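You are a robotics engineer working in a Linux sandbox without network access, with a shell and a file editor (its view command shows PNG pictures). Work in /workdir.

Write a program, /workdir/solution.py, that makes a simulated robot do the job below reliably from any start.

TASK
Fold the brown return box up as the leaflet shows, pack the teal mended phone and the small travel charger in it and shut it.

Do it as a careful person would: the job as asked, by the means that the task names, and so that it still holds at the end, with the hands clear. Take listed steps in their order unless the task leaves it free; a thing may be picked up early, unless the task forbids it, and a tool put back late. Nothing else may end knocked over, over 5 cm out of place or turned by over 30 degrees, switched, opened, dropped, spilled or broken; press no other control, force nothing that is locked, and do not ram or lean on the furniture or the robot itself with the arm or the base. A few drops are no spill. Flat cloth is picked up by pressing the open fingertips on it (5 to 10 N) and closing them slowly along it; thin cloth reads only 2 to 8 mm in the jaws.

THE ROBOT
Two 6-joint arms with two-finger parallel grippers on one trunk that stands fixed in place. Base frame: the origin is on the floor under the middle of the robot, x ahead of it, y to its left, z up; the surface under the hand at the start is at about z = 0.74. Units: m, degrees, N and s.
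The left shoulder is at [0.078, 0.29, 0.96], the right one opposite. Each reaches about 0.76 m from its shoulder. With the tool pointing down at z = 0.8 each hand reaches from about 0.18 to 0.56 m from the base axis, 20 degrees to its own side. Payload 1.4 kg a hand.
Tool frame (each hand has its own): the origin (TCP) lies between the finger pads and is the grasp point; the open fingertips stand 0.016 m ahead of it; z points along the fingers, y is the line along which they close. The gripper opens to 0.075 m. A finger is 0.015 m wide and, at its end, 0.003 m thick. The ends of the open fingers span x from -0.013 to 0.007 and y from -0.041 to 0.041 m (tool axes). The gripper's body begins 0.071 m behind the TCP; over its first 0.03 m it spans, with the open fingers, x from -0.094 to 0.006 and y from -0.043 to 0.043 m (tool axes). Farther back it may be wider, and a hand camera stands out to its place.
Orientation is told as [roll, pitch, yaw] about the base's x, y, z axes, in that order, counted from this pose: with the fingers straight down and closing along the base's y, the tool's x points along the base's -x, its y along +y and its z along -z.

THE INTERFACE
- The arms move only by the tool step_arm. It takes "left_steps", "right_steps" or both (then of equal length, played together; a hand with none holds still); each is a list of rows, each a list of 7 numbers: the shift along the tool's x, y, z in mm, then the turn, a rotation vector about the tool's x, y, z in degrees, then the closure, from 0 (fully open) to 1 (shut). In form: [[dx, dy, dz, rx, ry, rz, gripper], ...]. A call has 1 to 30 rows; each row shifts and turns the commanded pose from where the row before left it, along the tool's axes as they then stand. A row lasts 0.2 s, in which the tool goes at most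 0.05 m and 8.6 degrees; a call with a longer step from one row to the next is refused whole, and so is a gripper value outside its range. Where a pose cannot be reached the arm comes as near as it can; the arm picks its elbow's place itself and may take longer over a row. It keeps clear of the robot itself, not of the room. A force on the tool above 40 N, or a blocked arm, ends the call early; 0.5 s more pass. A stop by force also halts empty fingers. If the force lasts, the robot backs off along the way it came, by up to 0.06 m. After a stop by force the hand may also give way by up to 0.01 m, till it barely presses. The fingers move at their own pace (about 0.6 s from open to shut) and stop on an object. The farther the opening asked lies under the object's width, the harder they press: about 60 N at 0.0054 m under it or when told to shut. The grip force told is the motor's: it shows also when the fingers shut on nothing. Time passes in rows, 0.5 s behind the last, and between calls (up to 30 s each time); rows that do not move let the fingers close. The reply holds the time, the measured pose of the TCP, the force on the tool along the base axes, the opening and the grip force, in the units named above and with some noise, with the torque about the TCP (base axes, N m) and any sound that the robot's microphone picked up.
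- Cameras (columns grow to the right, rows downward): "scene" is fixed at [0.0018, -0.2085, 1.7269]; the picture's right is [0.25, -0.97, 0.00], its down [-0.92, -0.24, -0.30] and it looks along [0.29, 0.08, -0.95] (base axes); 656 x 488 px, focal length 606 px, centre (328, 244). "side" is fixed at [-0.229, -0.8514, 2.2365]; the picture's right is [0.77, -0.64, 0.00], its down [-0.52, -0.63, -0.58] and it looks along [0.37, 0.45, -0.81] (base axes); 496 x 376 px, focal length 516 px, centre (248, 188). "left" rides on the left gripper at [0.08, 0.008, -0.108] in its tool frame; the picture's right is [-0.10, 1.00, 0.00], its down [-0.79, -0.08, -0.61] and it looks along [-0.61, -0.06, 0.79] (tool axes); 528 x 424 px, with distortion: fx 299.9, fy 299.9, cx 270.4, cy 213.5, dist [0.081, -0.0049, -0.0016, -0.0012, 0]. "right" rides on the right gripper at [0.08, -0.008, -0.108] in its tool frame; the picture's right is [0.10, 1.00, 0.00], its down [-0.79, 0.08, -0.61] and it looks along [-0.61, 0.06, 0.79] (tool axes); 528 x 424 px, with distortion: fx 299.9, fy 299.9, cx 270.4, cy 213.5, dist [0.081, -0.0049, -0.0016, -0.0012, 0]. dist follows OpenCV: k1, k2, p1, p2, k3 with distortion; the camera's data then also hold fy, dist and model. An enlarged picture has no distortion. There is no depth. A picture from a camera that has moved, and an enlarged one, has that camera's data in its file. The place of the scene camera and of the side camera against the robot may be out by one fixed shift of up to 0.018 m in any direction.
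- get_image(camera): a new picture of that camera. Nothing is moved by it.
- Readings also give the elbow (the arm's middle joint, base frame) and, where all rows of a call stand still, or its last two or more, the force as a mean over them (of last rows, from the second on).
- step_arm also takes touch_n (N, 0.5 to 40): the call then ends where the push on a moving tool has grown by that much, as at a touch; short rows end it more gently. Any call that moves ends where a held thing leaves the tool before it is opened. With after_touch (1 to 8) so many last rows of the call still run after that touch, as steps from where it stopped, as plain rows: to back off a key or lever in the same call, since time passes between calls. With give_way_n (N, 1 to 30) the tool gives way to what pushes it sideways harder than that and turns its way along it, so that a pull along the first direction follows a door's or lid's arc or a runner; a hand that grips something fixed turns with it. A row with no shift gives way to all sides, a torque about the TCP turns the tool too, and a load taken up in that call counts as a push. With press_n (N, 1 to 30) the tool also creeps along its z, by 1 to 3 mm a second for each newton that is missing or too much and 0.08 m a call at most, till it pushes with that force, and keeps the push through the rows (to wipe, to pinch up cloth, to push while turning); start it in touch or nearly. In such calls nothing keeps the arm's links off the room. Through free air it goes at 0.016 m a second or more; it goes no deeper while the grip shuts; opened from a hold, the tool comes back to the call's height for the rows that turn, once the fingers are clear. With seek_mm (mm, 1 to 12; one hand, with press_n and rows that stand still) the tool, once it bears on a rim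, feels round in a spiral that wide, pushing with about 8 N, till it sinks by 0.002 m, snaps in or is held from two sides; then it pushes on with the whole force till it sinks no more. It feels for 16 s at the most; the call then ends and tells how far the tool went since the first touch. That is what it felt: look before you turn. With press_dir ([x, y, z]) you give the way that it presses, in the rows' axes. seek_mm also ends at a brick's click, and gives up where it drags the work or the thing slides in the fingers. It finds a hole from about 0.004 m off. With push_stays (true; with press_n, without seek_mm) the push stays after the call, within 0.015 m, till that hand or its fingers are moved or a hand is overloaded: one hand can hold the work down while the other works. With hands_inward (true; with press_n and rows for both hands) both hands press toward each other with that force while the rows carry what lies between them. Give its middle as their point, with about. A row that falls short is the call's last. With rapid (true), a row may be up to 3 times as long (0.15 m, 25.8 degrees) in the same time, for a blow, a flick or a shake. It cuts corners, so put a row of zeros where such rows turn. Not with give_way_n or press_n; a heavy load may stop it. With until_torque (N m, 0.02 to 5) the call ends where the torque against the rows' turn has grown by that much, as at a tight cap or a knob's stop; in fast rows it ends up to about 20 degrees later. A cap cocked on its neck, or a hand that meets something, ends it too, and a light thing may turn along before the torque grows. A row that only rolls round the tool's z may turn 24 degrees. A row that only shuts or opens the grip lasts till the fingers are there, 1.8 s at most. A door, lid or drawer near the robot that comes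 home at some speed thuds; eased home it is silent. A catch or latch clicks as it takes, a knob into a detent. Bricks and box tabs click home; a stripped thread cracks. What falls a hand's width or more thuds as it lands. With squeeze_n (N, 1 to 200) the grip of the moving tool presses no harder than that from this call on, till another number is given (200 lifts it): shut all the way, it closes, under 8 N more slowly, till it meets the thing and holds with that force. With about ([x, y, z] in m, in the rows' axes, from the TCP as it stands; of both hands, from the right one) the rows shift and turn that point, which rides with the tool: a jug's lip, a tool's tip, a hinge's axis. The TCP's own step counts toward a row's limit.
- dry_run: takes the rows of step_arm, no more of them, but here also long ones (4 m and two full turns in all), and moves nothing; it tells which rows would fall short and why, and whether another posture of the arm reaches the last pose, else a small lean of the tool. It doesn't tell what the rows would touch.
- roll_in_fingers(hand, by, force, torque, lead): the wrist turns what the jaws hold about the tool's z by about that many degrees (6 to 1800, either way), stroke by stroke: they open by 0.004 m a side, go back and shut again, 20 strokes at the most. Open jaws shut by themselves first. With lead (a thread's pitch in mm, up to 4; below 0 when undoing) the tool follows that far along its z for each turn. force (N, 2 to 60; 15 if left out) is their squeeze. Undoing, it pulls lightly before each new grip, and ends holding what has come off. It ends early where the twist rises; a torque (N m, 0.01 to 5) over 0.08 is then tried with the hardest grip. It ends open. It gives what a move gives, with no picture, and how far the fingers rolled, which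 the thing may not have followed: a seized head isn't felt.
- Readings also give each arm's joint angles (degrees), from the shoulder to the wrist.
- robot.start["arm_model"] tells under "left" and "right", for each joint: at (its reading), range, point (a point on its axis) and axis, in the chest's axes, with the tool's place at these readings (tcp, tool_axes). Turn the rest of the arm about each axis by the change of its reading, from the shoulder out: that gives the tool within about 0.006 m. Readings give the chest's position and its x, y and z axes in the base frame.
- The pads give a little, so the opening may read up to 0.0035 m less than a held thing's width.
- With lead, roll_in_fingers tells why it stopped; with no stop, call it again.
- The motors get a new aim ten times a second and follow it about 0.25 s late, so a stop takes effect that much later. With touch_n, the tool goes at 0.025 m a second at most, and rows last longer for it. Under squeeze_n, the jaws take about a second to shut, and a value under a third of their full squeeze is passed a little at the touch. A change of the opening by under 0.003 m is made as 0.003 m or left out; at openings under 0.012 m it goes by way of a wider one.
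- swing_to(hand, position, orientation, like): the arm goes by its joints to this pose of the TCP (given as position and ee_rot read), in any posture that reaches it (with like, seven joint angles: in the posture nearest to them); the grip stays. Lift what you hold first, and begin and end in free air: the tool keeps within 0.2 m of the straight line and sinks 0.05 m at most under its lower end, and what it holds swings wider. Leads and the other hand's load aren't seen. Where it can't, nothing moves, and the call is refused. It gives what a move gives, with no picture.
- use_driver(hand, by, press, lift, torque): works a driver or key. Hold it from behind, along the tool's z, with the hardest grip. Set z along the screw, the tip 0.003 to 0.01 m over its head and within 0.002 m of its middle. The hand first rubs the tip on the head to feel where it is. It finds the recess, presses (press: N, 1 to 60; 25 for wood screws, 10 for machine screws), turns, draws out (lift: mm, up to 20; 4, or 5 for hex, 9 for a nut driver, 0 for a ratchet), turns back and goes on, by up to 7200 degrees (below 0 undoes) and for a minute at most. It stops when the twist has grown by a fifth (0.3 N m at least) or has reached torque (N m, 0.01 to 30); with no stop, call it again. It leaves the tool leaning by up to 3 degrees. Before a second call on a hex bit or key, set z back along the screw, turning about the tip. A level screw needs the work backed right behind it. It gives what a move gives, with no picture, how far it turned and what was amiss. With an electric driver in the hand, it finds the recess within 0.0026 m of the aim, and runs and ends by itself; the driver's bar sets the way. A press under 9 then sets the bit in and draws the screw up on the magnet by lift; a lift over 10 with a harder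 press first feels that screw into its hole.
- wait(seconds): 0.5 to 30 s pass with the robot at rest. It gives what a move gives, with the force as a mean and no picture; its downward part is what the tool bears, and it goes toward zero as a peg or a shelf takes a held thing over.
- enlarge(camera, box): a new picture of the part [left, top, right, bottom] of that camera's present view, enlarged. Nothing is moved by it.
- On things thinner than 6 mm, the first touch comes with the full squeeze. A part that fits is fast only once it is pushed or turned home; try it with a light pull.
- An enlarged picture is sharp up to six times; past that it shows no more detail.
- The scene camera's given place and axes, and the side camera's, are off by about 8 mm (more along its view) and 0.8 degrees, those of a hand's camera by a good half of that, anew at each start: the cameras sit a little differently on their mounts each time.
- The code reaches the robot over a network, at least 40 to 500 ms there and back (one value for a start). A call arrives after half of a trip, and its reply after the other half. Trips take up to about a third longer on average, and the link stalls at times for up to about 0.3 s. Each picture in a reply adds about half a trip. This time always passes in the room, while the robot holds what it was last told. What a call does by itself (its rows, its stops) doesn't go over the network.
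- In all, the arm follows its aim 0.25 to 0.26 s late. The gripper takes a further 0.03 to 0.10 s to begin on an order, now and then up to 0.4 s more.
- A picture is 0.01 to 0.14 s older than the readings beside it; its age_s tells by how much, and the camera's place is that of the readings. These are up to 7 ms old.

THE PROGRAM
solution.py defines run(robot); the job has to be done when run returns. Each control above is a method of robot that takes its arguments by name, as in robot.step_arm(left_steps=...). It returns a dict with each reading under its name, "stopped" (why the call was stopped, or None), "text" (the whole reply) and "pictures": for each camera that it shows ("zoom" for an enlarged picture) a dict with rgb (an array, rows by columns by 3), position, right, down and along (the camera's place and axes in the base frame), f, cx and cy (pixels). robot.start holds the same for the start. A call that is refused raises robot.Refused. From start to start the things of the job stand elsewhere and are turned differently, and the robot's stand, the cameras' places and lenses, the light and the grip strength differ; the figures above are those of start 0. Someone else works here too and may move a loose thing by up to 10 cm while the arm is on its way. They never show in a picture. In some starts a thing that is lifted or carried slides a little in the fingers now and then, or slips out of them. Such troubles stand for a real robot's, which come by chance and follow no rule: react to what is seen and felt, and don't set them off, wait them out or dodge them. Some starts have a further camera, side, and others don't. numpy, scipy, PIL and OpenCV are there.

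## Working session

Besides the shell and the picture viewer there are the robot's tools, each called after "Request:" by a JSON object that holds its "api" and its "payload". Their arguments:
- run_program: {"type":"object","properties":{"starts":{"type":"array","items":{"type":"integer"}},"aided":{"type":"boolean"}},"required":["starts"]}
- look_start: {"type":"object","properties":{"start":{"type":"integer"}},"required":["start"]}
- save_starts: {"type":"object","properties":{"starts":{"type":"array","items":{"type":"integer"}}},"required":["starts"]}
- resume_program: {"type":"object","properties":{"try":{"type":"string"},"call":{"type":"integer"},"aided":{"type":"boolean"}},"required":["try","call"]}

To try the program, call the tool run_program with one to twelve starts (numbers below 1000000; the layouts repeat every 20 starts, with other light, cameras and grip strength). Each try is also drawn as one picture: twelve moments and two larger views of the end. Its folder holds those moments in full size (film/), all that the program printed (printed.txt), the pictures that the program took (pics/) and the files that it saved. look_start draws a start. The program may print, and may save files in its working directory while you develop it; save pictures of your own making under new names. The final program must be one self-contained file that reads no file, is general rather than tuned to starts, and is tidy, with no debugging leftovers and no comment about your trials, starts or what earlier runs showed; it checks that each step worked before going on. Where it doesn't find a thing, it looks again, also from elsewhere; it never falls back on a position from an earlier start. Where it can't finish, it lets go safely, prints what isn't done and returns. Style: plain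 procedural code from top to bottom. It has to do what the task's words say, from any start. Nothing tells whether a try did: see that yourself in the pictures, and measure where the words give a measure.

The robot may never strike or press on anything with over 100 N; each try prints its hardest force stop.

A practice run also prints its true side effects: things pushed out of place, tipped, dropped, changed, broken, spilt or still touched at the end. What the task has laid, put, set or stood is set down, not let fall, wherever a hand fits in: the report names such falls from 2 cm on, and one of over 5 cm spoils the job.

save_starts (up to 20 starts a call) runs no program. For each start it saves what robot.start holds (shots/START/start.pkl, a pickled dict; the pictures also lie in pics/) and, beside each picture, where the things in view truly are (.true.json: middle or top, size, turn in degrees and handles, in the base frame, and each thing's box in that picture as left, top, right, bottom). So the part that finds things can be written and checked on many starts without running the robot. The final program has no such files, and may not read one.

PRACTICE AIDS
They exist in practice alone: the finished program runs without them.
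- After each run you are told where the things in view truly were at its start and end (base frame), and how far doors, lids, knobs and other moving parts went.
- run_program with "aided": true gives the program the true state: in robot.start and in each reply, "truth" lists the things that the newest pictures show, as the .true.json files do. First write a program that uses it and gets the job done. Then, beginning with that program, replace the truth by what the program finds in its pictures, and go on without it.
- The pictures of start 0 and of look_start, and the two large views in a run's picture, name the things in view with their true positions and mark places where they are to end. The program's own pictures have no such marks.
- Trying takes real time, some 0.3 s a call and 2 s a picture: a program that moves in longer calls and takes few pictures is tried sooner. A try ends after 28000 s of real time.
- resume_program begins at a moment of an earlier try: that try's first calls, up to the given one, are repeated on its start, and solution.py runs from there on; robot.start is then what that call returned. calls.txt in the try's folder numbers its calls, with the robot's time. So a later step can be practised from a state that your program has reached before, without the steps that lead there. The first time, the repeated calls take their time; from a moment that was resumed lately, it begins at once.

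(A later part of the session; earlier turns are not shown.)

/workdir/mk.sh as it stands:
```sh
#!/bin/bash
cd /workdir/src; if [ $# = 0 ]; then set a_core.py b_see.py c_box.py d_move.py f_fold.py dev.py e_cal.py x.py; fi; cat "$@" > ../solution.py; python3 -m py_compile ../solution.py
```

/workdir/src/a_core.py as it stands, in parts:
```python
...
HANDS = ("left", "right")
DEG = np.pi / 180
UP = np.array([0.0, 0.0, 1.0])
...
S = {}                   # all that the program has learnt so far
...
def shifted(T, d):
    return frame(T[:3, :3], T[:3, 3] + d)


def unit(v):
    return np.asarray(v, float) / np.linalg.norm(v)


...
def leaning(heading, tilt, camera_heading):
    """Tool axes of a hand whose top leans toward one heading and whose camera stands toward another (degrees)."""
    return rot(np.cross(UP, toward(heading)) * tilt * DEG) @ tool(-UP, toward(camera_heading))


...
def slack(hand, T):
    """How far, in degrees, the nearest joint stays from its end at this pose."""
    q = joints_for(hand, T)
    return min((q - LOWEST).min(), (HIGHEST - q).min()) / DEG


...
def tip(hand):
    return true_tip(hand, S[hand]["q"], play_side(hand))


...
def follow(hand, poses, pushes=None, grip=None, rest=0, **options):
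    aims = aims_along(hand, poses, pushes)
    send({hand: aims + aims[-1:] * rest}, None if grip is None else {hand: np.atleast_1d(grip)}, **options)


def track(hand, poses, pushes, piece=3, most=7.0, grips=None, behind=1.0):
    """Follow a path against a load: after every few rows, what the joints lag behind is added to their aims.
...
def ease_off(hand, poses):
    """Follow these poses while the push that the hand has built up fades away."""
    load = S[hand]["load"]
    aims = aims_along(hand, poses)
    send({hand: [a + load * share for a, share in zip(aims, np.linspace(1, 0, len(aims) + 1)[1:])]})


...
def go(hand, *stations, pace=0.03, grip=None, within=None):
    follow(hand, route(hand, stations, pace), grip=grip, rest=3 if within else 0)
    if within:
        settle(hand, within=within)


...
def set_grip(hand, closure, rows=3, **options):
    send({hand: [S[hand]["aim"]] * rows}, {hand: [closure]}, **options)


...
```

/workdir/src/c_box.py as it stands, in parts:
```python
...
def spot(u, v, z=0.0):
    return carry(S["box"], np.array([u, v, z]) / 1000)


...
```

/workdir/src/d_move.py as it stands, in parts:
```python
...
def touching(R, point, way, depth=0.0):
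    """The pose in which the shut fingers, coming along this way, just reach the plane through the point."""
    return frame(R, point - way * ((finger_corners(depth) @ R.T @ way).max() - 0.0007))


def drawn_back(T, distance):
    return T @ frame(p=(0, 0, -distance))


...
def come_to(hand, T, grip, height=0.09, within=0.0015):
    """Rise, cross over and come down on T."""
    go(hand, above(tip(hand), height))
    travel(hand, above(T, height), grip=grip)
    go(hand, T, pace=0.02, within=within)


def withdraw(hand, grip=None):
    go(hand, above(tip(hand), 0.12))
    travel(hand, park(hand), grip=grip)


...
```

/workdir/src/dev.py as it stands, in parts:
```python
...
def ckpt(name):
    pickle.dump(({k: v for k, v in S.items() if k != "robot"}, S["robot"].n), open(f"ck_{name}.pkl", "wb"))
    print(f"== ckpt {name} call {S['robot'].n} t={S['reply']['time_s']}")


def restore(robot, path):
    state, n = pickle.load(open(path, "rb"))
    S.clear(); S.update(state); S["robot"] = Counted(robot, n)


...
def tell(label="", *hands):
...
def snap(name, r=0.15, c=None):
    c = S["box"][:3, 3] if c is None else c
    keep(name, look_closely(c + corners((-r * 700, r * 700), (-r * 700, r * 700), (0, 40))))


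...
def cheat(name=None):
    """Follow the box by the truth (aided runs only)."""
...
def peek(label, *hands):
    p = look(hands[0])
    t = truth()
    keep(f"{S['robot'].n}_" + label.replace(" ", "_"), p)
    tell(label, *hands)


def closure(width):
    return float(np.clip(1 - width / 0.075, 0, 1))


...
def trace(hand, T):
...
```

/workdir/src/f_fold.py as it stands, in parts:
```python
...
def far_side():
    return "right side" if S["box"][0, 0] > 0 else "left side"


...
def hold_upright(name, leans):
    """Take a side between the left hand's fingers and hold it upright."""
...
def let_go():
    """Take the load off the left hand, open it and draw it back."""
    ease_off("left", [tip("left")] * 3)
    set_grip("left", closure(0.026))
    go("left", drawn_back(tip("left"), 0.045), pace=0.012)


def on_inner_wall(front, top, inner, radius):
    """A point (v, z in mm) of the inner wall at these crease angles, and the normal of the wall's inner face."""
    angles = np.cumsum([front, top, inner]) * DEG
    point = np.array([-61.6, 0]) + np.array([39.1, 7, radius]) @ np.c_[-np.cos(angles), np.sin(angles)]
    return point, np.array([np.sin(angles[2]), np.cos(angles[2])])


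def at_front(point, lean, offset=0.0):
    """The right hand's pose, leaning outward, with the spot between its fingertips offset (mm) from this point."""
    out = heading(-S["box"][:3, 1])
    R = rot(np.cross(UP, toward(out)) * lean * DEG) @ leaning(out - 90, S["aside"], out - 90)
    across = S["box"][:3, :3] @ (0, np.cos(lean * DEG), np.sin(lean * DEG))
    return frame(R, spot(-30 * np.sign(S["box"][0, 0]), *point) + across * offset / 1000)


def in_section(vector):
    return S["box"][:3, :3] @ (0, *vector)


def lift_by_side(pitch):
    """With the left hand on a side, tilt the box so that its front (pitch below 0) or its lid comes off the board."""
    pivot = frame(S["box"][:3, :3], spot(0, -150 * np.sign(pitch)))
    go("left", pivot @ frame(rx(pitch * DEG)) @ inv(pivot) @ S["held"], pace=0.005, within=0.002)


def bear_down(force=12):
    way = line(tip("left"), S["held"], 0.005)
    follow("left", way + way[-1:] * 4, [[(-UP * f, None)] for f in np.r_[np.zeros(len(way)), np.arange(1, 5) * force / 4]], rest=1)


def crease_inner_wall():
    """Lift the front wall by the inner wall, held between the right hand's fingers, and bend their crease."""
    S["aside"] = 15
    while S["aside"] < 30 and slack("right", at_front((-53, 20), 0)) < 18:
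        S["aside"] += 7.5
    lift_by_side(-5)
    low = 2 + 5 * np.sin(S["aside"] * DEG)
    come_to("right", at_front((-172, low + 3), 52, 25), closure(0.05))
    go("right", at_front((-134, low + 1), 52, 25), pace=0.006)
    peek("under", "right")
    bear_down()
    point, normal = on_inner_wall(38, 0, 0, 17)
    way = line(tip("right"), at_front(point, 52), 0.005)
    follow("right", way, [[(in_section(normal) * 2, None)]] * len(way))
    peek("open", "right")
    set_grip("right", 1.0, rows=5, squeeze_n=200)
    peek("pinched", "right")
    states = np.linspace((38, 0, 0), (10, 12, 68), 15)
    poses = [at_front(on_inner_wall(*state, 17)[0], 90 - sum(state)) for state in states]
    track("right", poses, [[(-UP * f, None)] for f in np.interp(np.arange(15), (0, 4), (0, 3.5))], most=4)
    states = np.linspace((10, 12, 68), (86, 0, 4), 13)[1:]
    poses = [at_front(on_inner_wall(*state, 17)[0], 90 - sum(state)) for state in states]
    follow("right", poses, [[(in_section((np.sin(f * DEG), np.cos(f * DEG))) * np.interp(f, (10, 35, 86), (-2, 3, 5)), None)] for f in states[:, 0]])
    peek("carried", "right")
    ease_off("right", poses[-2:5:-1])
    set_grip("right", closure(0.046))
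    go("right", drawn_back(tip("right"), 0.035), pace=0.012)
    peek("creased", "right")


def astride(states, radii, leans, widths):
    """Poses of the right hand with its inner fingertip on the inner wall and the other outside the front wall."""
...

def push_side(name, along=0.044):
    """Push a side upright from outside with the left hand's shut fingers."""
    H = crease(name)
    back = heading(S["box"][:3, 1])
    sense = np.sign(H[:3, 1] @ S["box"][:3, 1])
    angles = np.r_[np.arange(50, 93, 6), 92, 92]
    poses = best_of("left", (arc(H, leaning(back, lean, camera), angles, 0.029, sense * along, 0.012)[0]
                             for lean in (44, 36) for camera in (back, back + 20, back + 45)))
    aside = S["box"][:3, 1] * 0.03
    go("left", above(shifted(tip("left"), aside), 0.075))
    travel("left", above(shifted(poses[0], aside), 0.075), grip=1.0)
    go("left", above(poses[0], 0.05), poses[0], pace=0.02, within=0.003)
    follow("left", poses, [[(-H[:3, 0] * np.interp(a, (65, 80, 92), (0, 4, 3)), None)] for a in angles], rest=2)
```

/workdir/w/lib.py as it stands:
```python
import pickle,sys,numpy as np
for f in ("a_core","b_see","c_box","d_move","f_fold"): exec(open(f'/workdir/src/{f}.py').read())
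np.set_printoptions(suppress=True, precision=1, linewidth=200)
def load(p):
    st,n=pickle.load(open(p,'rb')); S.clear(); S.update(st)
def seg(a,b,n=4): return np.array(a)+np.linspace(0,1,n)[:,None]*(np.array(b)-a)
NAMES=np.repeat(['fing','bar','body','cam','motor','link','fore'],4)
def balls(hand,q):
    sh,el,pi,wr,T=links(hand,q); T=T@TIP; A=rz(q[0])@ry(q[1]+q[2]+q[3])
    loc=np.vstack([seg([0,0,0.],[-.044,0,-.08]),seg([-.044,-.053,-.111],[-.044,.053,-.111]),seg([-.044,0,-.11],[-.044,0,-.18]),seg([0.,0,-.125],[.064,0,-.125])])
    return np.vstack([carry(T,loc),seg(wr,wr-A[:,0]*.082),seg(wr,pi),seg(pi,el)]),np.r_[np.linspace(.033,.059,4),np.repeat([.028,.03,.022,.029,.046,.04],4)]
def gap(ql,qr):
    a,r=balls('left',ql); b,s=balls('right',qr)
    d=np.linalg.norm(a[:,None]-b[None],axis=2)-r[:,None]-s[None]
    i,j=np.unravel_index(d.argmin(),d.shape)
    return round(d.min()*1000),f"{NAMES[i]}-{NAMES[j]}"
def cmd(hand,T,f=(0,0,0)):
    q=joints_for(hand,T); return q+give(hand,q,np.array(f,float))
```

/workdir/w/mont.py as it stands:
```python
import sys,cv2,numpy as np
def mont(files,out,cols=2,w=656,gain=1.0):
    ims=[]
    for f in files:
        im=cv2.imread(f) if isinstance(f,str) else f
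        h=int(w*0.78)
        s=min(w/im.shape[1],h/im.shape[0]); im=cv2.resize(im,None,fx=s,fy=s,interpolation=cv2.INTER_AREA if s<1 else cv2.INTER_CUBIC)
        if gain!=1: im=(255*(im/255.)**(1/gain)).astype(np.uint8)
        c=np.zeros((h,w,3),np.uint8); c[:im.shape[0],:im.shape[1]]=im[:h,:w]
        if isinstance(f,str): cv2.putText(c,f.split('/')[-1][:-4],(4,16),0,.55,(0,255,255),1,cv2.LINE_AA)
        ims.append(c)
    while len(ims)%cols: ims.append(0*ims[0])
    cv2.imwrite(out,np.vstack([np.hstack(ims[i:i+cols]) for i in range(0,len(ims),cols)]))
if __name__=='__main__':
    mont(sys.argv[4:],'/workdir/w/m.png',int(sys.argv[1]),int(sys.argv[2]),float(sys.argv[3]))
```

Request:
{"api": "resume_program", "payload": {"try": "046_start6", "call": 303, "aided": true}}

```text
start 6: the program ran to its end; ended at 498 s after 51 calls; force stops 0; side effects: return box front is still touched; return box inner is still touched; return box left side is still touched; picture: runs/048_start6/film.png
truly, at the start (base frame, m): brown return box middle [0.405, 0.143, 0.747], turned -92.0 degrees; teal mended phone middle [0.484, -0.181, 0.754], turned -107.0 degrees; brown return box inside top [0.407, 0.143, 0.749], turned -92.0 degrees; small travel charger middle [0.29, -0.237, 0.757], turned 96.0 degrees; brown return box left front ear middle [0.327, 0.247, 0.747], turned to -0.0 degrees (shut 90.0, open 0.0); brown return box left side middle [0.409, 0.244, 0.747], turned to -0.0 degrees (shut 90.0, open 0.0); brown return box inner wall middle [0.278, 0.148, 0.747], turned to 0.0 degrees (shut 90.0, open 0.0); brown return box left back ear middle [0.489, 0.241, 0.747], turned to 0.0 degrees (shut 90.0, open 0.0); brown return box wall top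 middle [0.301, 0.147, 0.747], turned to 0.0 degrees (shut 90.0, open 0.0); brown return box front wall middle [0.324, 0.146, 0.747], turned to -0.0 degrees (shut 90.0, open 0.0)
truly, at the end (base frame, m): brown return box middle [0.354, 0.13, 0.749], turned 0.0 degrees; teal mended phone middle [0.484, -0.181, 0.754], turned -107.0 degrees; brown return box inside top [0.354, 0.132, 0.75], turned 0.0 degrees; small travel charger middle [0.29, -0.237, 0.757], turned 96.0 degrees; brown return box left front ear middle [0.295, 0.072, 0.768], turned to 89.9 degrees (shut 90.0, open 0.0); brown return box left back ear middle [0.289, 0.203, 0.77], turned to 50.5 degrees (shut 90.0, open 0.0); brown return box inner wall middle [0.353, 0.074, 0.771], turned to 122.5 degrees (shut 90.0, open 0.0); brown return box front wall middle [0.353, 0.069, 0.767], turned to 90.8 degrees (shut 90.0, open 0.0); brown return box wall top middle [0.353, 0.071, 0.788], turned to 56.5 degrees (shut 90.0, open 0.0); brown return box left side middle [0.271, 0.13, 0.768], turned to 86.8 degrees (shut 90.0, open 0.0); brown return box right front ear middle [0.412, 0.071, 0.768], turned to 89.9 degrees (shut 90.0, open 0.0); brown return box back wall middle [0.354, 0.212, 0.75], turned to -0.0 degrees (shut 90.0, open 0.0); brown return box left lid wing middle [0.264, 0.29, 0.752], turned to 1.3 degrees (shut 90.0, open 0.0); brown return box right side middle [0.436, 0.129, 0.768], turned to 86.7 degrees (shut 90.0, open 0.0); brown return box lid middle [0.355, 0.287, 0.751], turned to -0.5 degrees (shut 90.0, open 0.0); brown return box right back ear middle [0.415, 0.192, 0.771], turned to 78.8 degrees (shut 90.0, open 0.0)
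truly, parts that move: brown return box left front ear turns from 90 (shut) to 0 (open) degrees: -0 at the start, -0 to 106.3 on the way, 89.9 at the end; brown return box left side turns from 90 (shut) to 0 (open) degrees: -0 at the start, -0 to 92.4 on the way, 86.8 at the end; brown return box inner wall turns from 90 (shut) to 0 (open) degrees: 0 at the start, 0 to 125.3 on the way, 122.5 at the end; brown return box left back ear turns from 90 (shut) to 0 (open) degrees: 0 at the start, 0 to 50.5 on the way, 50.5 at the end; brown return box wall top turns from 90 (shut) to 0 (open) degrees: 0 at the start, 0 to 56.5 on the way, 56.5 at the end; brown return box front wall turns from 90 (shut) to 0 (open) degrees: -0 at the start, -0 to 92 on the way, 90.8 at the end; brown return box right back ear turns from 90 (shut) to 0 (open) degrees: 78.9 at the start, 78.8 to 78.9 on the way, 78.8 at the end; brown return box right side turns from 90 (shut) to 0 (open) degrees: 89.7 at the start, 81.4 to 89.7 on the way, 86.7 at the end
[ -2.6  -6.3 -10.6] F [ 0.7 -0.7  2.8] Lfront ear 90, top 10, inner 117, front 90, Lside 87, Rfront ear 89, Rside 82
w46 [-32.4 -63.7  22.7] [ -2.4  -5.7 -10.6] F [2.1 0.9 2.5] Lfront ear 90, top 10, inner 117, front 90, Lside 87, Rfront ear 89, Rside 82
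w46 [-32.5 -63.3  22.5] [ -2.5  -5.3 -10.8] F [0.7 1.7 3.6] Lfront ear 90, top 10, inner 118, front 90, Lside 87, Rfront ear 89, Rside 82
w46 [-33.9 -61.8  20.1] [-3.9 -1.6 -8.4] F [-1.4 -1.2  4.4] Lfront ear 90, top 10, inner 119, front 90, Lside 87, Rfront ear 90, Rside 82
w46 [-34.5 -61.8  19.6] [-4.5 -1.6 -8.9] F [ 1.3 -0.7  2.5] Lfront ear 90, top 10, inner 120, front 90, Lside 87, Rfront ear 90, Rside 82
w46 [-34.6 -62.6  19.5] [-4.6 -2.4 -9. ] F [-1.6 -1.1  3.2] Lfront ear 90, top 10, inner 120, front 90, Lside 86, Rfront ear 90, Rside 82
w46 [-34.4 -62.7  20.1] [-4.4 -2.5 -8.3] F [-0.8 -0.7  3.2] Lfront ear 90, top 9, inner 120, front 90, Lside 86, Rfront ear 90, Rside 82
w46 [-35.1 -62.3  19.9] [-5.1 -2.1 -8.6] F [-1.2 -0.3  2. ] Lfront ear 90, top 9, inner 120, front 90, Lside 86, Rfront ear 90, Rside 82
w46 [-33.6 -63.4  18.5] [-3.6  0.1 -5.6] F [-0.3  2.2  5. ] Lfront ear 90, top 10, inner 122, front 90, Lside 85, Rfront ear 90, Rside 82
w46 [-33.8 -64.1  18.1] [-3.8 -0.7 -6. ] F [0.1 0.9 4.1] Lfront ear 90, top 10, inner 123, front 90, Lside 85, Rfront ear 90, Rside 83
w46 [-33.7 -65.3  17. ] [-3.7 -1.8 -7. ] F [-0.2  1.7  5.7] Lfront ear 90, top 11, inner 124, front 90, Lside 84, Rfront ear 90, Rside 83
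w46 [-33.6 -66.4  17. ] [-3.6 -2.9 -7. ] F [-0.1  2.6  3.9] Lfront ear 90, top 11, inner 124, front 90, Lside 84, Rfront ear 90, Rside 83
w46 [-34.  -67.5  16.6] [-4.  -4.  -7.5] F [1.2 3.6 2.3] Lfront ear 90, top 11, inner 125, front 90, Lside 84, Rfront ear 90, Rside 84
== ckpt sloped call 345 t=488.5
STOP stopped in row 6 (right hand): the held thing left the tool; the commanded pose is now the measured one
w24 [-31.5 -66.6  12.4] [ -1.5 -13.5 -13. ] F [ 0.7 -1.3  7.1] Lfront ear 90, inner 125, front 90, top 26, Lside 85, Rfront ear 90, Rside 85
w19 [-31.2 -68.2  11.5] [ -1.2 -10.1  -5.5] F [2.  0.2 5.8] Lfront ear 90, inner 124, front 90, top 37, Lside 86, Rfront ear 90, Rside 86
w15 [-31.1 -68.9  11. ] [ -1.1 -10.8  -6. ] F [ 0.3 -4.9  2. ] Lfront ear 90, inner 123, front 91, top 45, Lside 86, Rfront ear 90, Rside 86
w8 [-28.3 -70.5  10.8] [  1.7 -12.4  -6.2] F [ 0.7 -1.9  1. ] Lfront ear 90, inner 123, front 91, top 56, Lside 87, Rfront ear 90, Rside 87
== ckpt squeezed call 354 t=497.9
```

```bash
cd /workdir && sed -n '/^def run/,$p' runs/037_start6/solution.py; grep -v "^w" runs/037_start6/printed.txt | cut -c1-250 | head -20
```

```text
def run(robot):
    restore(robot, "/workdir/runs/029_start6/ck_ears.pkl")
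    S["watch"] = ["front", "top", "inner", "side"]
    hold_upright(far_side(), (35, 30))
    crease_inner_wall()
    ckpt("creased")
    S["trace"] = "right"
    roll_front()
    ckpt("squeezed")
    ease_off("right", [tip("right")] * 2)
    set_grip("right", closure(0.03), squeeze_n=200)
    go("right", drawn_back(tip("right"), 0.04), pace=0.01)
    withdraw("right")
    cheat("front")
    snap("front2", .12)
    ckpt("front")
under rtip [  -1.9 -118.5   23.4] w 50.3 F [-1.2 -0.4  1.6] box [0.343, 0.146, 0.755] 2.0 tilt 5 | Rback ear 79, Rside 89, Rfront ear 79, Lfront ear 83, back 1, lid 1, Lside 66, Lback ear 50 
open rtip [  -0.3 -112.1   38.4] w 50.4 F [ 0.2 -2.6 -2.9] box [0.342, 0.143, 0.748] 1.0 tilt 0 | inner 7, Rback ear 79, Rside 90, top 8, front 14, Rfront ear 79, Lfront ear 83, Lside 66, Lback ear 50 
pinched rtip [  -1.4 -114.5   35.2] w 2.1 F [-1.1 -4.8 -0.4] box [0.342, 0.144, 0.748] 1.0 tilt 0 | inner 2, Rback ear 79, Rside 90, top 5, front 32, Rfront ear 84, Lfront ear 83, Lside 66, Lback ear 50 
carried rtip [ -0.5 -62.7  64.8] w 2.1 F [ 0.  -6.7 -1.4] box [0.343, 0.144, 0.747] 2.0 tilt 0 | inner 6, Rback ear 79, Rside 90, top -2, front 87, Lfront ear 88, Rfront ear 89, Lside 66, Lback ear 50 
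creased rtip [-10.5 -89.   87.9] w 45.5 F [ 0.2 -0.9 -1.5] box [0.343, 0.143, 0.747] 2.0 tilt 0 | Rback ear 79, Rside 90, inner 27, top 1, front 42, Lfront ear 84, Rfront ear 86, Lside 66, Lback ear 50 
== ckpt creased call 293 t=442.9
   [  -0.6 -115.8   32. ] [-0.6 -2.6 -1.8] F [-0.1 -1.6 -1.1] inner 27, Rside 90, front 47, Lfront ear 84, Rfront ear 86, Lside 66
   [  -0.4 -103.    39. ] [-0.4 -0.4 -0.9] F [ 0.1 -0.7 -1.9] inner 27, Rside 90, front 60, Lfront ear 84, Rfront ear 87, Lside 66
   [ -3.5 -90.9  43. ] [-3.5  0.1 -1.5] F [-0.9 -1.2 -0.3] inner 28, Rside 90, front 71, Lfront ear 84, Rfront ear 88, Lside 66
   [  1.  -75.9  49.1] [1.  2.5 2.6] F [-2.1 -2.1  2.4] inner 34, top 4, Rside 90, front 79, Lfront ear 85, Rfront ear 89, Lside 66
   [  0.8 -65.   46.4] [0.8 0.8 0.6] F [-3.  -3.2  2.8] top 6, inner 39, Rside 90, front 87, Lfront ear 88, Rfront ear 89, Lside 66
   [  1.2 -58.1  43.2] [ 1.2 -2.8  0.8] F [ 1.1 -1.   1.7] top 7, inner 45, front 91, Rside 90, Rfront ear 90, Lfront ear 95, Lside 66
   [  1.5 -55.4  39.7] [ 1.5 -3.1  0.6] F [ 0.5 -2.6  5.2] top 11, inner 56, front 91, Rside 90, Rfront ear 93, Lfront ear 98, Lside 67
   [  1.1 -54.6  38.2] [ 1.1 -4.6  2.7] F [-2.  -8.3 12.7] top 13, inner 59, front 92, Rside 90, Lfront ear 102, Rfront ear 117, Lside 68
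   [  1.7 -52.3  39. ] [ 1.7 -3.1  7.4] F [ -3.4 -10.3  15. ] top 14, inner 62, front 93, Rside 90, Lfront ear 104, Rfront ear 137, Lside 69
   [  2.4 -49.1  40.7] [ 2.4  0.5 12.3] F [-3.4 -8.3 16.9] top 16, inner 66, Rside 90, front 93, Lfront ear 107, Rfront ear 149, Lside 71
   [  2.4 -47.7  42.3] [ 2.4  3.1 16.9] F [-3.5 -8.6 17. ] top 17, inner 70, Rside 90, front 93, Lfront ear 108, Rfront ear 149, Lside 72
   [  2.7 -45.9  44.1] [ 2.7  6.6 21.3] F [-2.3 -5.1 15.5] inner 72, top 17, Rside 90, front 93, Lfront ear 108, Rfront ear 137, Lside 73
   [  1.9 -46.7  44. ] [ 1.9  6.6 22.7] F [-0.5 -1.3 19.9] inner 72, top 18, Rside 90, front 92, Lfront ear 108, Rfront ear 122, Lside 74
== ckpt down call 324 t=470.2
```

```bash
cd /workdir && python3 - <<'EOF'
s=open('src/f_fold.py').read()
a=s.index('def crease_inner_wall'); b=s.index('def push_side')
new='''def astride(keys, counts):
    """The right hand's way with its inner fingertip on the inner wall and the other outside the front wall. Each key holds
    the three crease angles, the tip's radius (mm), the hand's lean and opening (mm), and its push inward and upward."""
    rows = np.vstack([keys[:1]] + [np.linspace(a, b, n + 1)[1:] for a, b, n in zip(keys, keys[1:], counts)])
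    poses = []
    for *state, radius, lean, width, _, _ in rows:
        point, normal = on_inner_wall(*state, radius)
        poses.append(at_front(point - normal * 2.2, lean, -width / 2 - 1))
    return poses, [[(in_section(row[6:]), None)] for row in rows], [closure(row[5] / 1000) for row in rows]


def raise_front():
    """Push the front wall up against the held side's edge, and bend its top in over the ears."""
    S["aside"] = 15
    while S["aside"] < 30 and slack("right", at_front((-53, 20), 0)) < 18:
        S["aside"] += 7.5
    lift_by_side(-5)
    low = 2 + 5 * np.sin(S["aside"] * DEG)
    come_to("right", at_front((-170, low + 2), 52), 1.0)
    go("right", at_front((-130, low), 52), pace=0.006)
    peek("under", "right")
    bear_down()
    poses, pushes, grips = astride([(8, 0, 0, 22, 52, 0, 1, 2), (48, 0, 0, 19, 50, 0, 2.5, 2), (80, 3, 3, 18, 42, 44, 3, 0.5),
                                    (91, 10, 8, 17, 36, 44, 5, -1), (91, 58, 10, 18, 14, 44, 3, -8)], (9, 8, 3, 9))
    track("right", poses, pushes, grips=grips, most=4)
    ckpt("level")


def close_front():
    poses, pushes, grips = astride([(91, 58, 10, 18, 14, 44, 3, -8), (91, 88, 14, 21, 10, 44, 1, -11)], (6,))
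    track("right", poses[1:], pushes[1:], grips=grips[1:], most=4)
    ease_off("left", [tip("left")] * 2)
    go("left", shifted(tip("left"), -unit(S["box"][:3, 0] * np.sign(S["box"][0, 0])) * 0.012), pace=0.01)
    go("left", drawn_back(tip("left"), 0.06))
    trace("right", poses[-1])
    ckpt("capped")
    poses, pushes, grips = astride([(91, 88, 14, 21, 10, 44, 1, -11), (90, 92, 45, 23, 3, 44, -1, -10)], (9,))
    track("right", poses[1:], pushes[1:], grips=grips[1:], most=4, behind=0.005)
    ckpt("sloped")
    poses, pushes, grips = astride([(90, 92, 45, 23, 3, 44, -1, -10), (90, 92, 48, 23, 2, 24, 0, -8)], (4,))
    follow("right", poses, pushes, grip=grips, rest=2)
    trace("right", poses[-1])
    T = at_front((-58.1, 16), 0)
    for g in (0.018, 0.014, 0.0):
        follow("right", [T] * 3, [[(-UP * 6, None)]] * 3, grip=closure(g), rest=2, squeeze_n=200)
        trace("right", T)
    ckpt("squeezed")


'''
s=s[:a]+new+s[b:]
open('src/f_fold.py','w').write(s)
EOF
cat > src/x.py <<'EOF'


def run(robot):
    restore(robot, "/workdir/runs/029_start6/ck_ears.pkl")
    S["watch"] = ["front", "top", "inner", "side"]
    hold_upright(far_side(), (35, 30))
    S["trace"] = "right"
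    raise_front()
    T = S["right"]["goal"]
    let_go()
    trace("right", T)
    push_side("left side")
    trace("right", T); tell()
    ckpt("pushed")
    close_front()
    tell()
    ease_off("right", [tip("right")] * 2)
    set_grip("right", closure(0.03), squeeze_n=200)
    go("right", drawn_back(tip("right"), 0.05), pace=0.01)
    for hand in HANDS: withdraw(hand)
    cheat("front")
    snap("front2", .12)
    ckpt("front")
EOF
./mk.sh
```

```text
(no output)
```

Request:
{"api": "resume_program", "payload": {"try": "029_start6", "call": 251, "aided": true}}

```text
start 6: the program ran to its end; ended at 499 s after 112 calls; force stops 0; side effects: none; picture: runs/049_start6/film.png
truly, at the start (base frame, m): brown return box middle [0.405, 0.143, 0.747], turned -92.0 degrees; teal mended phone middle [0.484, -0.181, 0.754], turned -107.0 degrees; brown return box inside top [0.407, 0.143, 0.749], turned -92.0 degrees; small travel charger middle [0.29, -0.237, 0.757], turned 96.0 degrees; brown return box left front ear middle [0.327, 0.247, 0.747], turned to -0.0 degrees (shut 90.0, open 0.0); brown return box left side middle [0.409, 0.244, 0.747], turned to -0.0 degrees (shut 90.0, open 0.0); brown return box inner wall middle [0.278, 0.148, 0.747], turned to 0.0 degrees (shut 90.0, open 0.0); brown return box left back ear middle [0.489, 0.241, 0.747], turned to 0.0 degrees (shut 90.0, open 0.0); brown return box wall top middle [0.301, 0.147, 0.747], turned to 0.0 degrees (shut 90.0, open 0.0); brown return box front wall middle [0.324, 0.146, 0.747], turned to -0.0 degrees (shut 90.0, open 0.0)
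truly, at the end (base frame, m): brown return box middle [0.342, 0.108, 0.748], turned 7.0 degrees; teal mended phone middle [0.484, -0.181, 0.754], turned -107.0 degrees; brown return box inside top [0.342, 0.11, 0.749], turned 7.0 degrees; small travel charger middle [0.29, -0.237, 0.757], turned 96.0 degrees; brown return box lid flap middle [0.316, 0.335, 0.744], turned to 0.0 degrees (shut 90.0, open 0.0); brown return box left lid wing middle [0.233, 0.256, 0.746], turned to 1.2 degrees (shut 90.0, open 0.0); brown return box lid middle [0.324, 0.264, 0.746], turned to -1.4 degrees (shut 90.0, open 0.0); brown return box left back ear middle [0.264, 0.172, 0.771], turned to 50.5 degrees (shut 90.0, open 0.0); brown return box right lid wing middle [0.414, 0.277, 0.746], turned to 0.1 degrees (shut 90.0, open 0.0); brown return box back wall middle [0.333, 0.189, 0.748], turned to -0.4 degrees (shut 90.0, open 0.0); brown return box right back ear middle [0.4, 0.178, 0.772], turned to 78.7 degrees (shut 90.0, open 0.0); brown return box left side middle [0.256, 0.098, 0.767], turned to 74.0 degrees (shut 90.0, open 0.0)
truly, parts that move: brown return box left front ear turns from 90 (shut) to 0 (open) degrees: -0 at the start, -0 to 116 on the way, 89.1 at the end; brown return box left side turns from 90 (shut) to 0 (open) degrees: -0 at the start, -0 to 92.3 on the way, 74 at the end; brown return box inner wall turns from 90 (shut) to 0 (open) degrees: 0 at the start, 0 to 109.8 on the way, 74.8 at the end; brown return box left back ear turns from 90 (shut) to 0 (open) degrees: 0 at the start, 0 to 50.5 on the way, 50.5 at the end; brown return box wall top turns from 90 (shut) to 0 (open) degrees: 0 at the start, -0.1 to 97.2 on the way, 67.5 at the end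; brown return box front wall turns from 90 (shut) to 0 (open) degrees: -0 at the start, -0 to 91.6 on the way, 86.1 at the end; brown return box lid flap turns from 90 (shut) to 0 (open) degrees: -0 at the start, -0 to -0 on the way, 0 at the end; brown return box left lid wing turns from 90 (shut) to 0 (open) degrees: 1.3 at the start, 1.2 to 1.3 on the way, 1.2 at the end
 90
w44 [-36.8 -64.2  17. ] [-6.8 -6.4 -8.6] F [-1.4  0.3  3.3] Lfront ear 89, top 97, front 87, inner 37, Lside 90, Rfront ear 89, Rside 90
w44 [-36.6 -64.4  17.2] [-6.6 -6.6 -8.4] F [-2.9 -0.4  3. ] Lfront ear 89, top 97, front 88, inner 37, Lside 90, Rfront ear 89, Rside 90
w44 [-36.  -63.7  17.4] [-6.  -5.8 -8.2] F [-1.6  0.1  4.6] Lfront ear 89, top 97, front 88, inner 37, Lside 90, Rfront ear 89, Rside 90
w44 [-35.3 -63.1  17.5] [-5.3 -5.3 -8.1] F [-2.6 -1.2  4.4] Lfront ear 89, top 97, front 88, inner 37, Lside 90, Rfront ear 89, Rside 90
w44 [-34.8 -62.9  17.3] [-4.8 -5.1 -8.3] F [-2.5 -0.9  4.1] Lfront ear 89, top 97, front 88, inner 37, Lside 90, Rfront ear 89, Rside 90
w44 [-28.5 -60.5  12.5] [ 1.5 -0.2 -9.8] F [-2.4 -0.   3.1] Lfront ear 89, top 97, inner 38, front 88, Lside 90, Rfront ear 89, Rside 90
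w44 [-28.5 -62.9  12.9] [ 1.5 -2.7 -9.4] F [-0.9  0.   4. ] Lfront ear 89, top 97, inner 38, front 88, Lside 90, Rfront ear 89, Rside 90
w44 [-29.1 -63.9  13.6] [ 0.9 -3.7 -8.8] F [-1.1  0.1  2.7] Lfront ear 89, top 97, inner 38, front 88, Lside 90, Rfront ear 89, Rside 90
w44 [-29.  -64.7  13.6] [ 1.  -4.4 -8.8] F [0.  0.5 3.7] Lfront ear 89, top 97, inner 39, front 88, Lside 90, Rfront ear 89, Rside 90
w44 [-29.3 -65.1  13.3] [ 0.7 -4.8 -9. ] F [ 0.6 -1.2  3.7] Lfront ear 89, top 97, inner 39, front 88, Lside 90, Rfront ear 89, Rside 90
== ckpt sloped call 344 t=474.6
w24 [-35.  -68.4   5.6] [ -5.  -17.3 -16.6] F [-0.  -3.9  4.2] Lfront ear 89, inner 60, front 89, top 96, Lside 90, Rfront ear 89, Rside 90
STOP stopped in row 3 (right hand): the held thing left the tool; the commanded pose is now the measured one
w17 [-35.  -65.2   5.8] [ -5.   -7.1 -10.2] F [ 0.5 -0.7  0.2] Lfront ear 90, inner 91, front 90, top 76, Lside 88, Rfront ear 90, Rside 88
STOP stopped in row 3 (right hand): the held thing left the tool; the commanded pose is now the measured one
w13 [-34.2 -64.4   6. ] [ -4.2  -6.3 -10. ] F [-0.6 -0.8  0.4] Lfront ear 90, inner 102, front 90, top 71, Lside 88, Rfront ear 90, Rside 88
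w9 [-34.2 -64.4   6.1] [-4.2 -6.3 -9.9] F [-0.2 -1.9  0. ] Lfront ear 90, inner 110, front 90, top 70, Lside 88, Rfront ear 90, Rside 88
== ckpt squeezed call 354 t=483.3
 box [0.345, 0.138, 0.748] 2.0 tilt 0 | Lfront ear 90, inner 110, front 90, top 70, Lside 88, Lback ear 50, Rfront ear 90, Lwing 1, Rside 88, Rback ear 79 
front box [0.342, 0.108, 0.748] 7.0 tilt 0 | Lwing 1, lid -1, Lback ear 50, Rback ear 79, Lside 74 
== ckpt front call 363 t=498.4
```

```bash
cd /workdir && head -24 runs/049_start6/printed.txt | cut -c1-200
```

```text
under rtip [ -32.9 -133.6   -1.8] w 0.0 F [-0.7 -2.8  1.4] box [0.346, 0.147, 0.755] 2.0 tilt 5 | Rback ear 79, Rside 89, Lfront ear 84, back 1, Rfront ear 79, lid 1, Lside 66, Lback ear 50 
w0 [ -31.  -124.9   18.2] [-1.   2.5  1.5] F [-0.3 -1.2 -2.6] Rside 90, inner 9, top 11, front 16, Lfront ear 84, Rfront ear 80, Lside 66
w0 [ -30.3 -119.3   31. ] [-0.3  1.4  0.2] F [-0.2 -1.4 -4.2] Rside 89, inner 9, top 11, front 25, Lfront ear 84, Rfront ear 82, Lside 66
w0 [ -28.  -109.8   46.8] [2.  1.3 4.1] F [-0.4 -3.4 -3.1] Rside 92, inner 7, top 9, front 38, Lfront ear 84, Rfront ear 88, Lside 66
w11 [ -27.8 -101.5   51.5] [2.2 2.1 3.4] F [-1.6 -2.4 -2.8] Rside 92, inner 6, top 7, Lfront ear 84, front 53, Rfront ear 88, Lside 66
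w27 [-29.6 -96.7  49.3] [0.4 0.2 0.1] F [ 0.1 -2.  -2.5] Rside 91, inner 6, top 7, Lfront ear 84, front 64, Rfront ear 88, Lside 66
w44 [-30.4 -89.3  48.8] [-0.4  0.5  1. ] F [-2.2 -2.7  1. ] Rside 90, inner 5, top 6, Lfront ear 84, front 77, Rfront ear 89, Lside 66
w44 [-30.6 -68.7  53.3] [-0.6  6.   4.1] F [-1.  -3.9  2.5] Rside 90, inner 9, top 11, Lfront ear 93, front 91, Rfront ear 90, Lside 66
w44 [-31.7 -71.9  49.1] [-1.7 -2.3 -0.6] F [-1.4 -6.   5.8] Rside 90, inner 10, top 14, Lfront ear 95, front 91, Rfront ear 98, Lside 66
w44 [-31.3 -65.2  46.2] [-1.3 -0.3 -2.2] F [-1.7 -3.8  6. ] Rside 90, top 35, inner 11, Lfront ear 103, front 92, Rfront ear 107, Lside 66
w44 [-30.8 -61.1  42.9] [-0.8  0.1 -2.8] F [-0.8 -3.   6.5] Rside 90, top 55, Lfront ear 116, inner 11, front 92, Rfront ear 107, Lside 69
== ckpt level call 296 t=438.0
w44 [-31.  -60.8  42.7] [-1.   0.4 -3. ] F [-0.9 -3.5  7. ] top 58, Lfront ear 116, inner 10, front 91, Rside 90, Lside 70, Rfront ear 99
w44 [-29.4 -58.7  41.5] [ 0.6  2.5 -4.1] F [ 0.3 -0.4  5. ] top 63, Lfront ear 91, inner 8, Lside 92, front 91, Rfront ear 96, Rside 84
 box [0.351, 0.147, 0.747] 0.0 tilt 0 | Lback ear 50, top 63, Lfront ear 91, inner 8, Lside 92, front 91, Rfront ear 96, Lwing 1, Rside 84, Rback ear 79 
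== ckpt pushed call 306 t=451.4
w44 [-29.8 -57.4  37.9] [ 0.2 -0.  -1.9] F [-0.6 -3.7  7.3] top 68, Lfront ear 91, inner 15, front 90, Lside 92, Rfront ear 97, Rside 85
w44 [-29.3 -58.1  32.7] [ 0.7 -2.4  0. ] F [ 0.5 -4.3 11.2] Lfront ear 91, top 70, front 90, inner 35, Lside 92, Rfront ear 96, Rside 85
w44 [-33.2 -55.5  19.8] [ -3.2   0.1 -12.8] F [ 0.8 -0.8  4.7] Lfront ear 89, top 96, front 87, inner 35, Lside 90, Rfront ear 90, Rside 90
== ckpt capped call 314 t=457.6
w44 [-33.8 -55.3  14.9] [ -3.8   1.  -14.2] F [-0.  -0.8  4.9] Lfront ear 90, top 97, front 88, inner 40, Lside 90, Rfront ear 90, Rside 90
w44 [-35.5 -56.8  15.9] [ -5.5  -0.5 -13.3] F [-1.2  0.1  3.4] Lfront ear 89, top 97, front 88, inner 38, Lside 90, Rfront ear 89, Rside 90
w44 [-35.3 -57.4  16. ] [ -5.3  -1.1 -13.1] F [-0.2  0.8  4.2] Lfront ear 89, top 97, front 88, inner 38, Lside 90, Rfront ear 89, Rside 90
w44 [-35.3 -58.   15.8] [ -5.3  -1.7 -13.3] F [0.2 1.9 3.9] Lfront ear 89, top 97, front 88, inner 38, Lside 90, Rfront ear 89, Rside 90
```

```bash
cd /workdir && cat > w/t21.py <<'EOF'
exec(open('/workdir/w/lib.py').read())
load('runs/049_start6/ck_squeezed.pkl')
print(S['aside'], S['box'][:3,3]*1000)
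for ur,aside,rl in ((-34,15,0),(-45,22,0),(-55,25,5)):
  S['aside']=aside
  qr=cmd('right',shifted(at_front((-62,22),rl),np.array([(ur+30)/1000,0,0])),(0,0,-2))
  print(ur,aside,rl,'slack',slack('right',shifted(at_front((-62,22),rl),np.array([(ur+30)/1000,0,0]))))
  for ul in (45,62):
    for lh in (90,60,30):
      row=[]
      for lean in (15,30,45):
        for cam in (90,180):
            T=touching(leaning(lh,lean,cam),spot(ul,-62,43),-UP)
            row.append(f"{lean}/{cam}:{slack('left',T):.0f},{gap(cmd('left',T,(0,0,-20)),qr)[0]}")
      print('  ',ul,lh,' '.join(row))
EOF
python3 w/t21.py; R=runs/049_start6; python3 w/mont.py 3 528 1.2 $R/p_353_tr.png $R/p_front.png $R/p_front2.png 2>&1 | tail -1; ls $R/p_35*png
```

```text
15 [352.2 146.4 747.4]
-34 15 0 slack 39.70837101845741
   45 90 15/90:46,-83 15/180:44,-37 30/90:56,-67 30/180:54,-6 45/90:41,-42 45/180:40,20
   45 60 15/90:34,-65 15/180:31,-35 30/90:30,-42 30/180:27,-4 45/90:23,-15 45/180:19,32
   45 30 15/90:21,-54 15/180:18,-36 30/90:5,-20 30/180:0,-8 45/90:-21,-30 45/180:-26,3
   62 90 15/90:44,-68 15/180:41,-37 30/90:55,-57 30/180:51,-5 45/90:41,-36 45/180:40,28
   62 60 15/90:31,-58 15/180:28,-24 30/90:27,-27 30/180:23,10 45/90:19,0 45/180:14,27
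   62 30 15/90:18,-40 15/180:14,-25 30/90:-0,-3 30/180:-8,-15 45/90:-28,-26 45/180:-26,6
-45 22 0 slack 47.48735692238802
   45 90 15/90:46,-64 15/180:44,-35 30/90:56,-54 30/180:54,-6 45/90:41,-33 45/180:40,27
   45 60 15/90:34,-53 15/180:31,-21 30/90:30,-23 30/180:27,14 45/90:23,4 45/180:19,43
   45 30 15/90:21,-35 15/180:18,-21 30/90:5,1 30/180:0,14 45/90:-21,-17 45/180:-26,5
   62 90 15/90:44,-59 15/180:41,-20 30/90:55,-41 30/180:51,1 45/90:41,-24 45/180:40,32
   62 60 15/90:31,-39 15/180:28,-12 30/90:27,-10 30/180:23,23 45/90:19,20 45/180:14,43
   62 30 15/90:18,-20 15/180:14,-7 30/90:-0,10 30/180:-8,-1 45/90:-28,-19 45/180:-26,8
-55 25 5 slack 55.06859553955944
   45 90 15/90:46,-52 15/180:44,-17 30/90:56,-38 30/180:54,9 45/90:41,-19 45/180:40,41
   45 60 15/90:34,-38 15/180:31,-6 30/90:30,-6 30/180:27,29 45/90:23,21 45/180:19,63
   45 30 15/90:21,-22 15/180:18,-4 30/90:5,17 30/180:0,32 45/90:-21,-1 45/180:-26,26
   62 90 15/90:44,-43 15/180:41,-4 30/90:55,-25 30/180:51,19 45/90:41,-8 45/180:40,48
   62 60 15/90:31,-23 15/180:28,4 30/90:27,7 30/180:23,40 45/90:19,37 45/180:14,67
   62 30 15/90:18,-6 15/180:14,10 30/90:-0,24 30/180:-8,16 45/90:-28,1 45/180:-26,29
AttributeError: 'NoneType' object has no attribute 'shape'
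runs/049_start6/p_352_tr.png
runs/049_start6/p_354_tr.png
```

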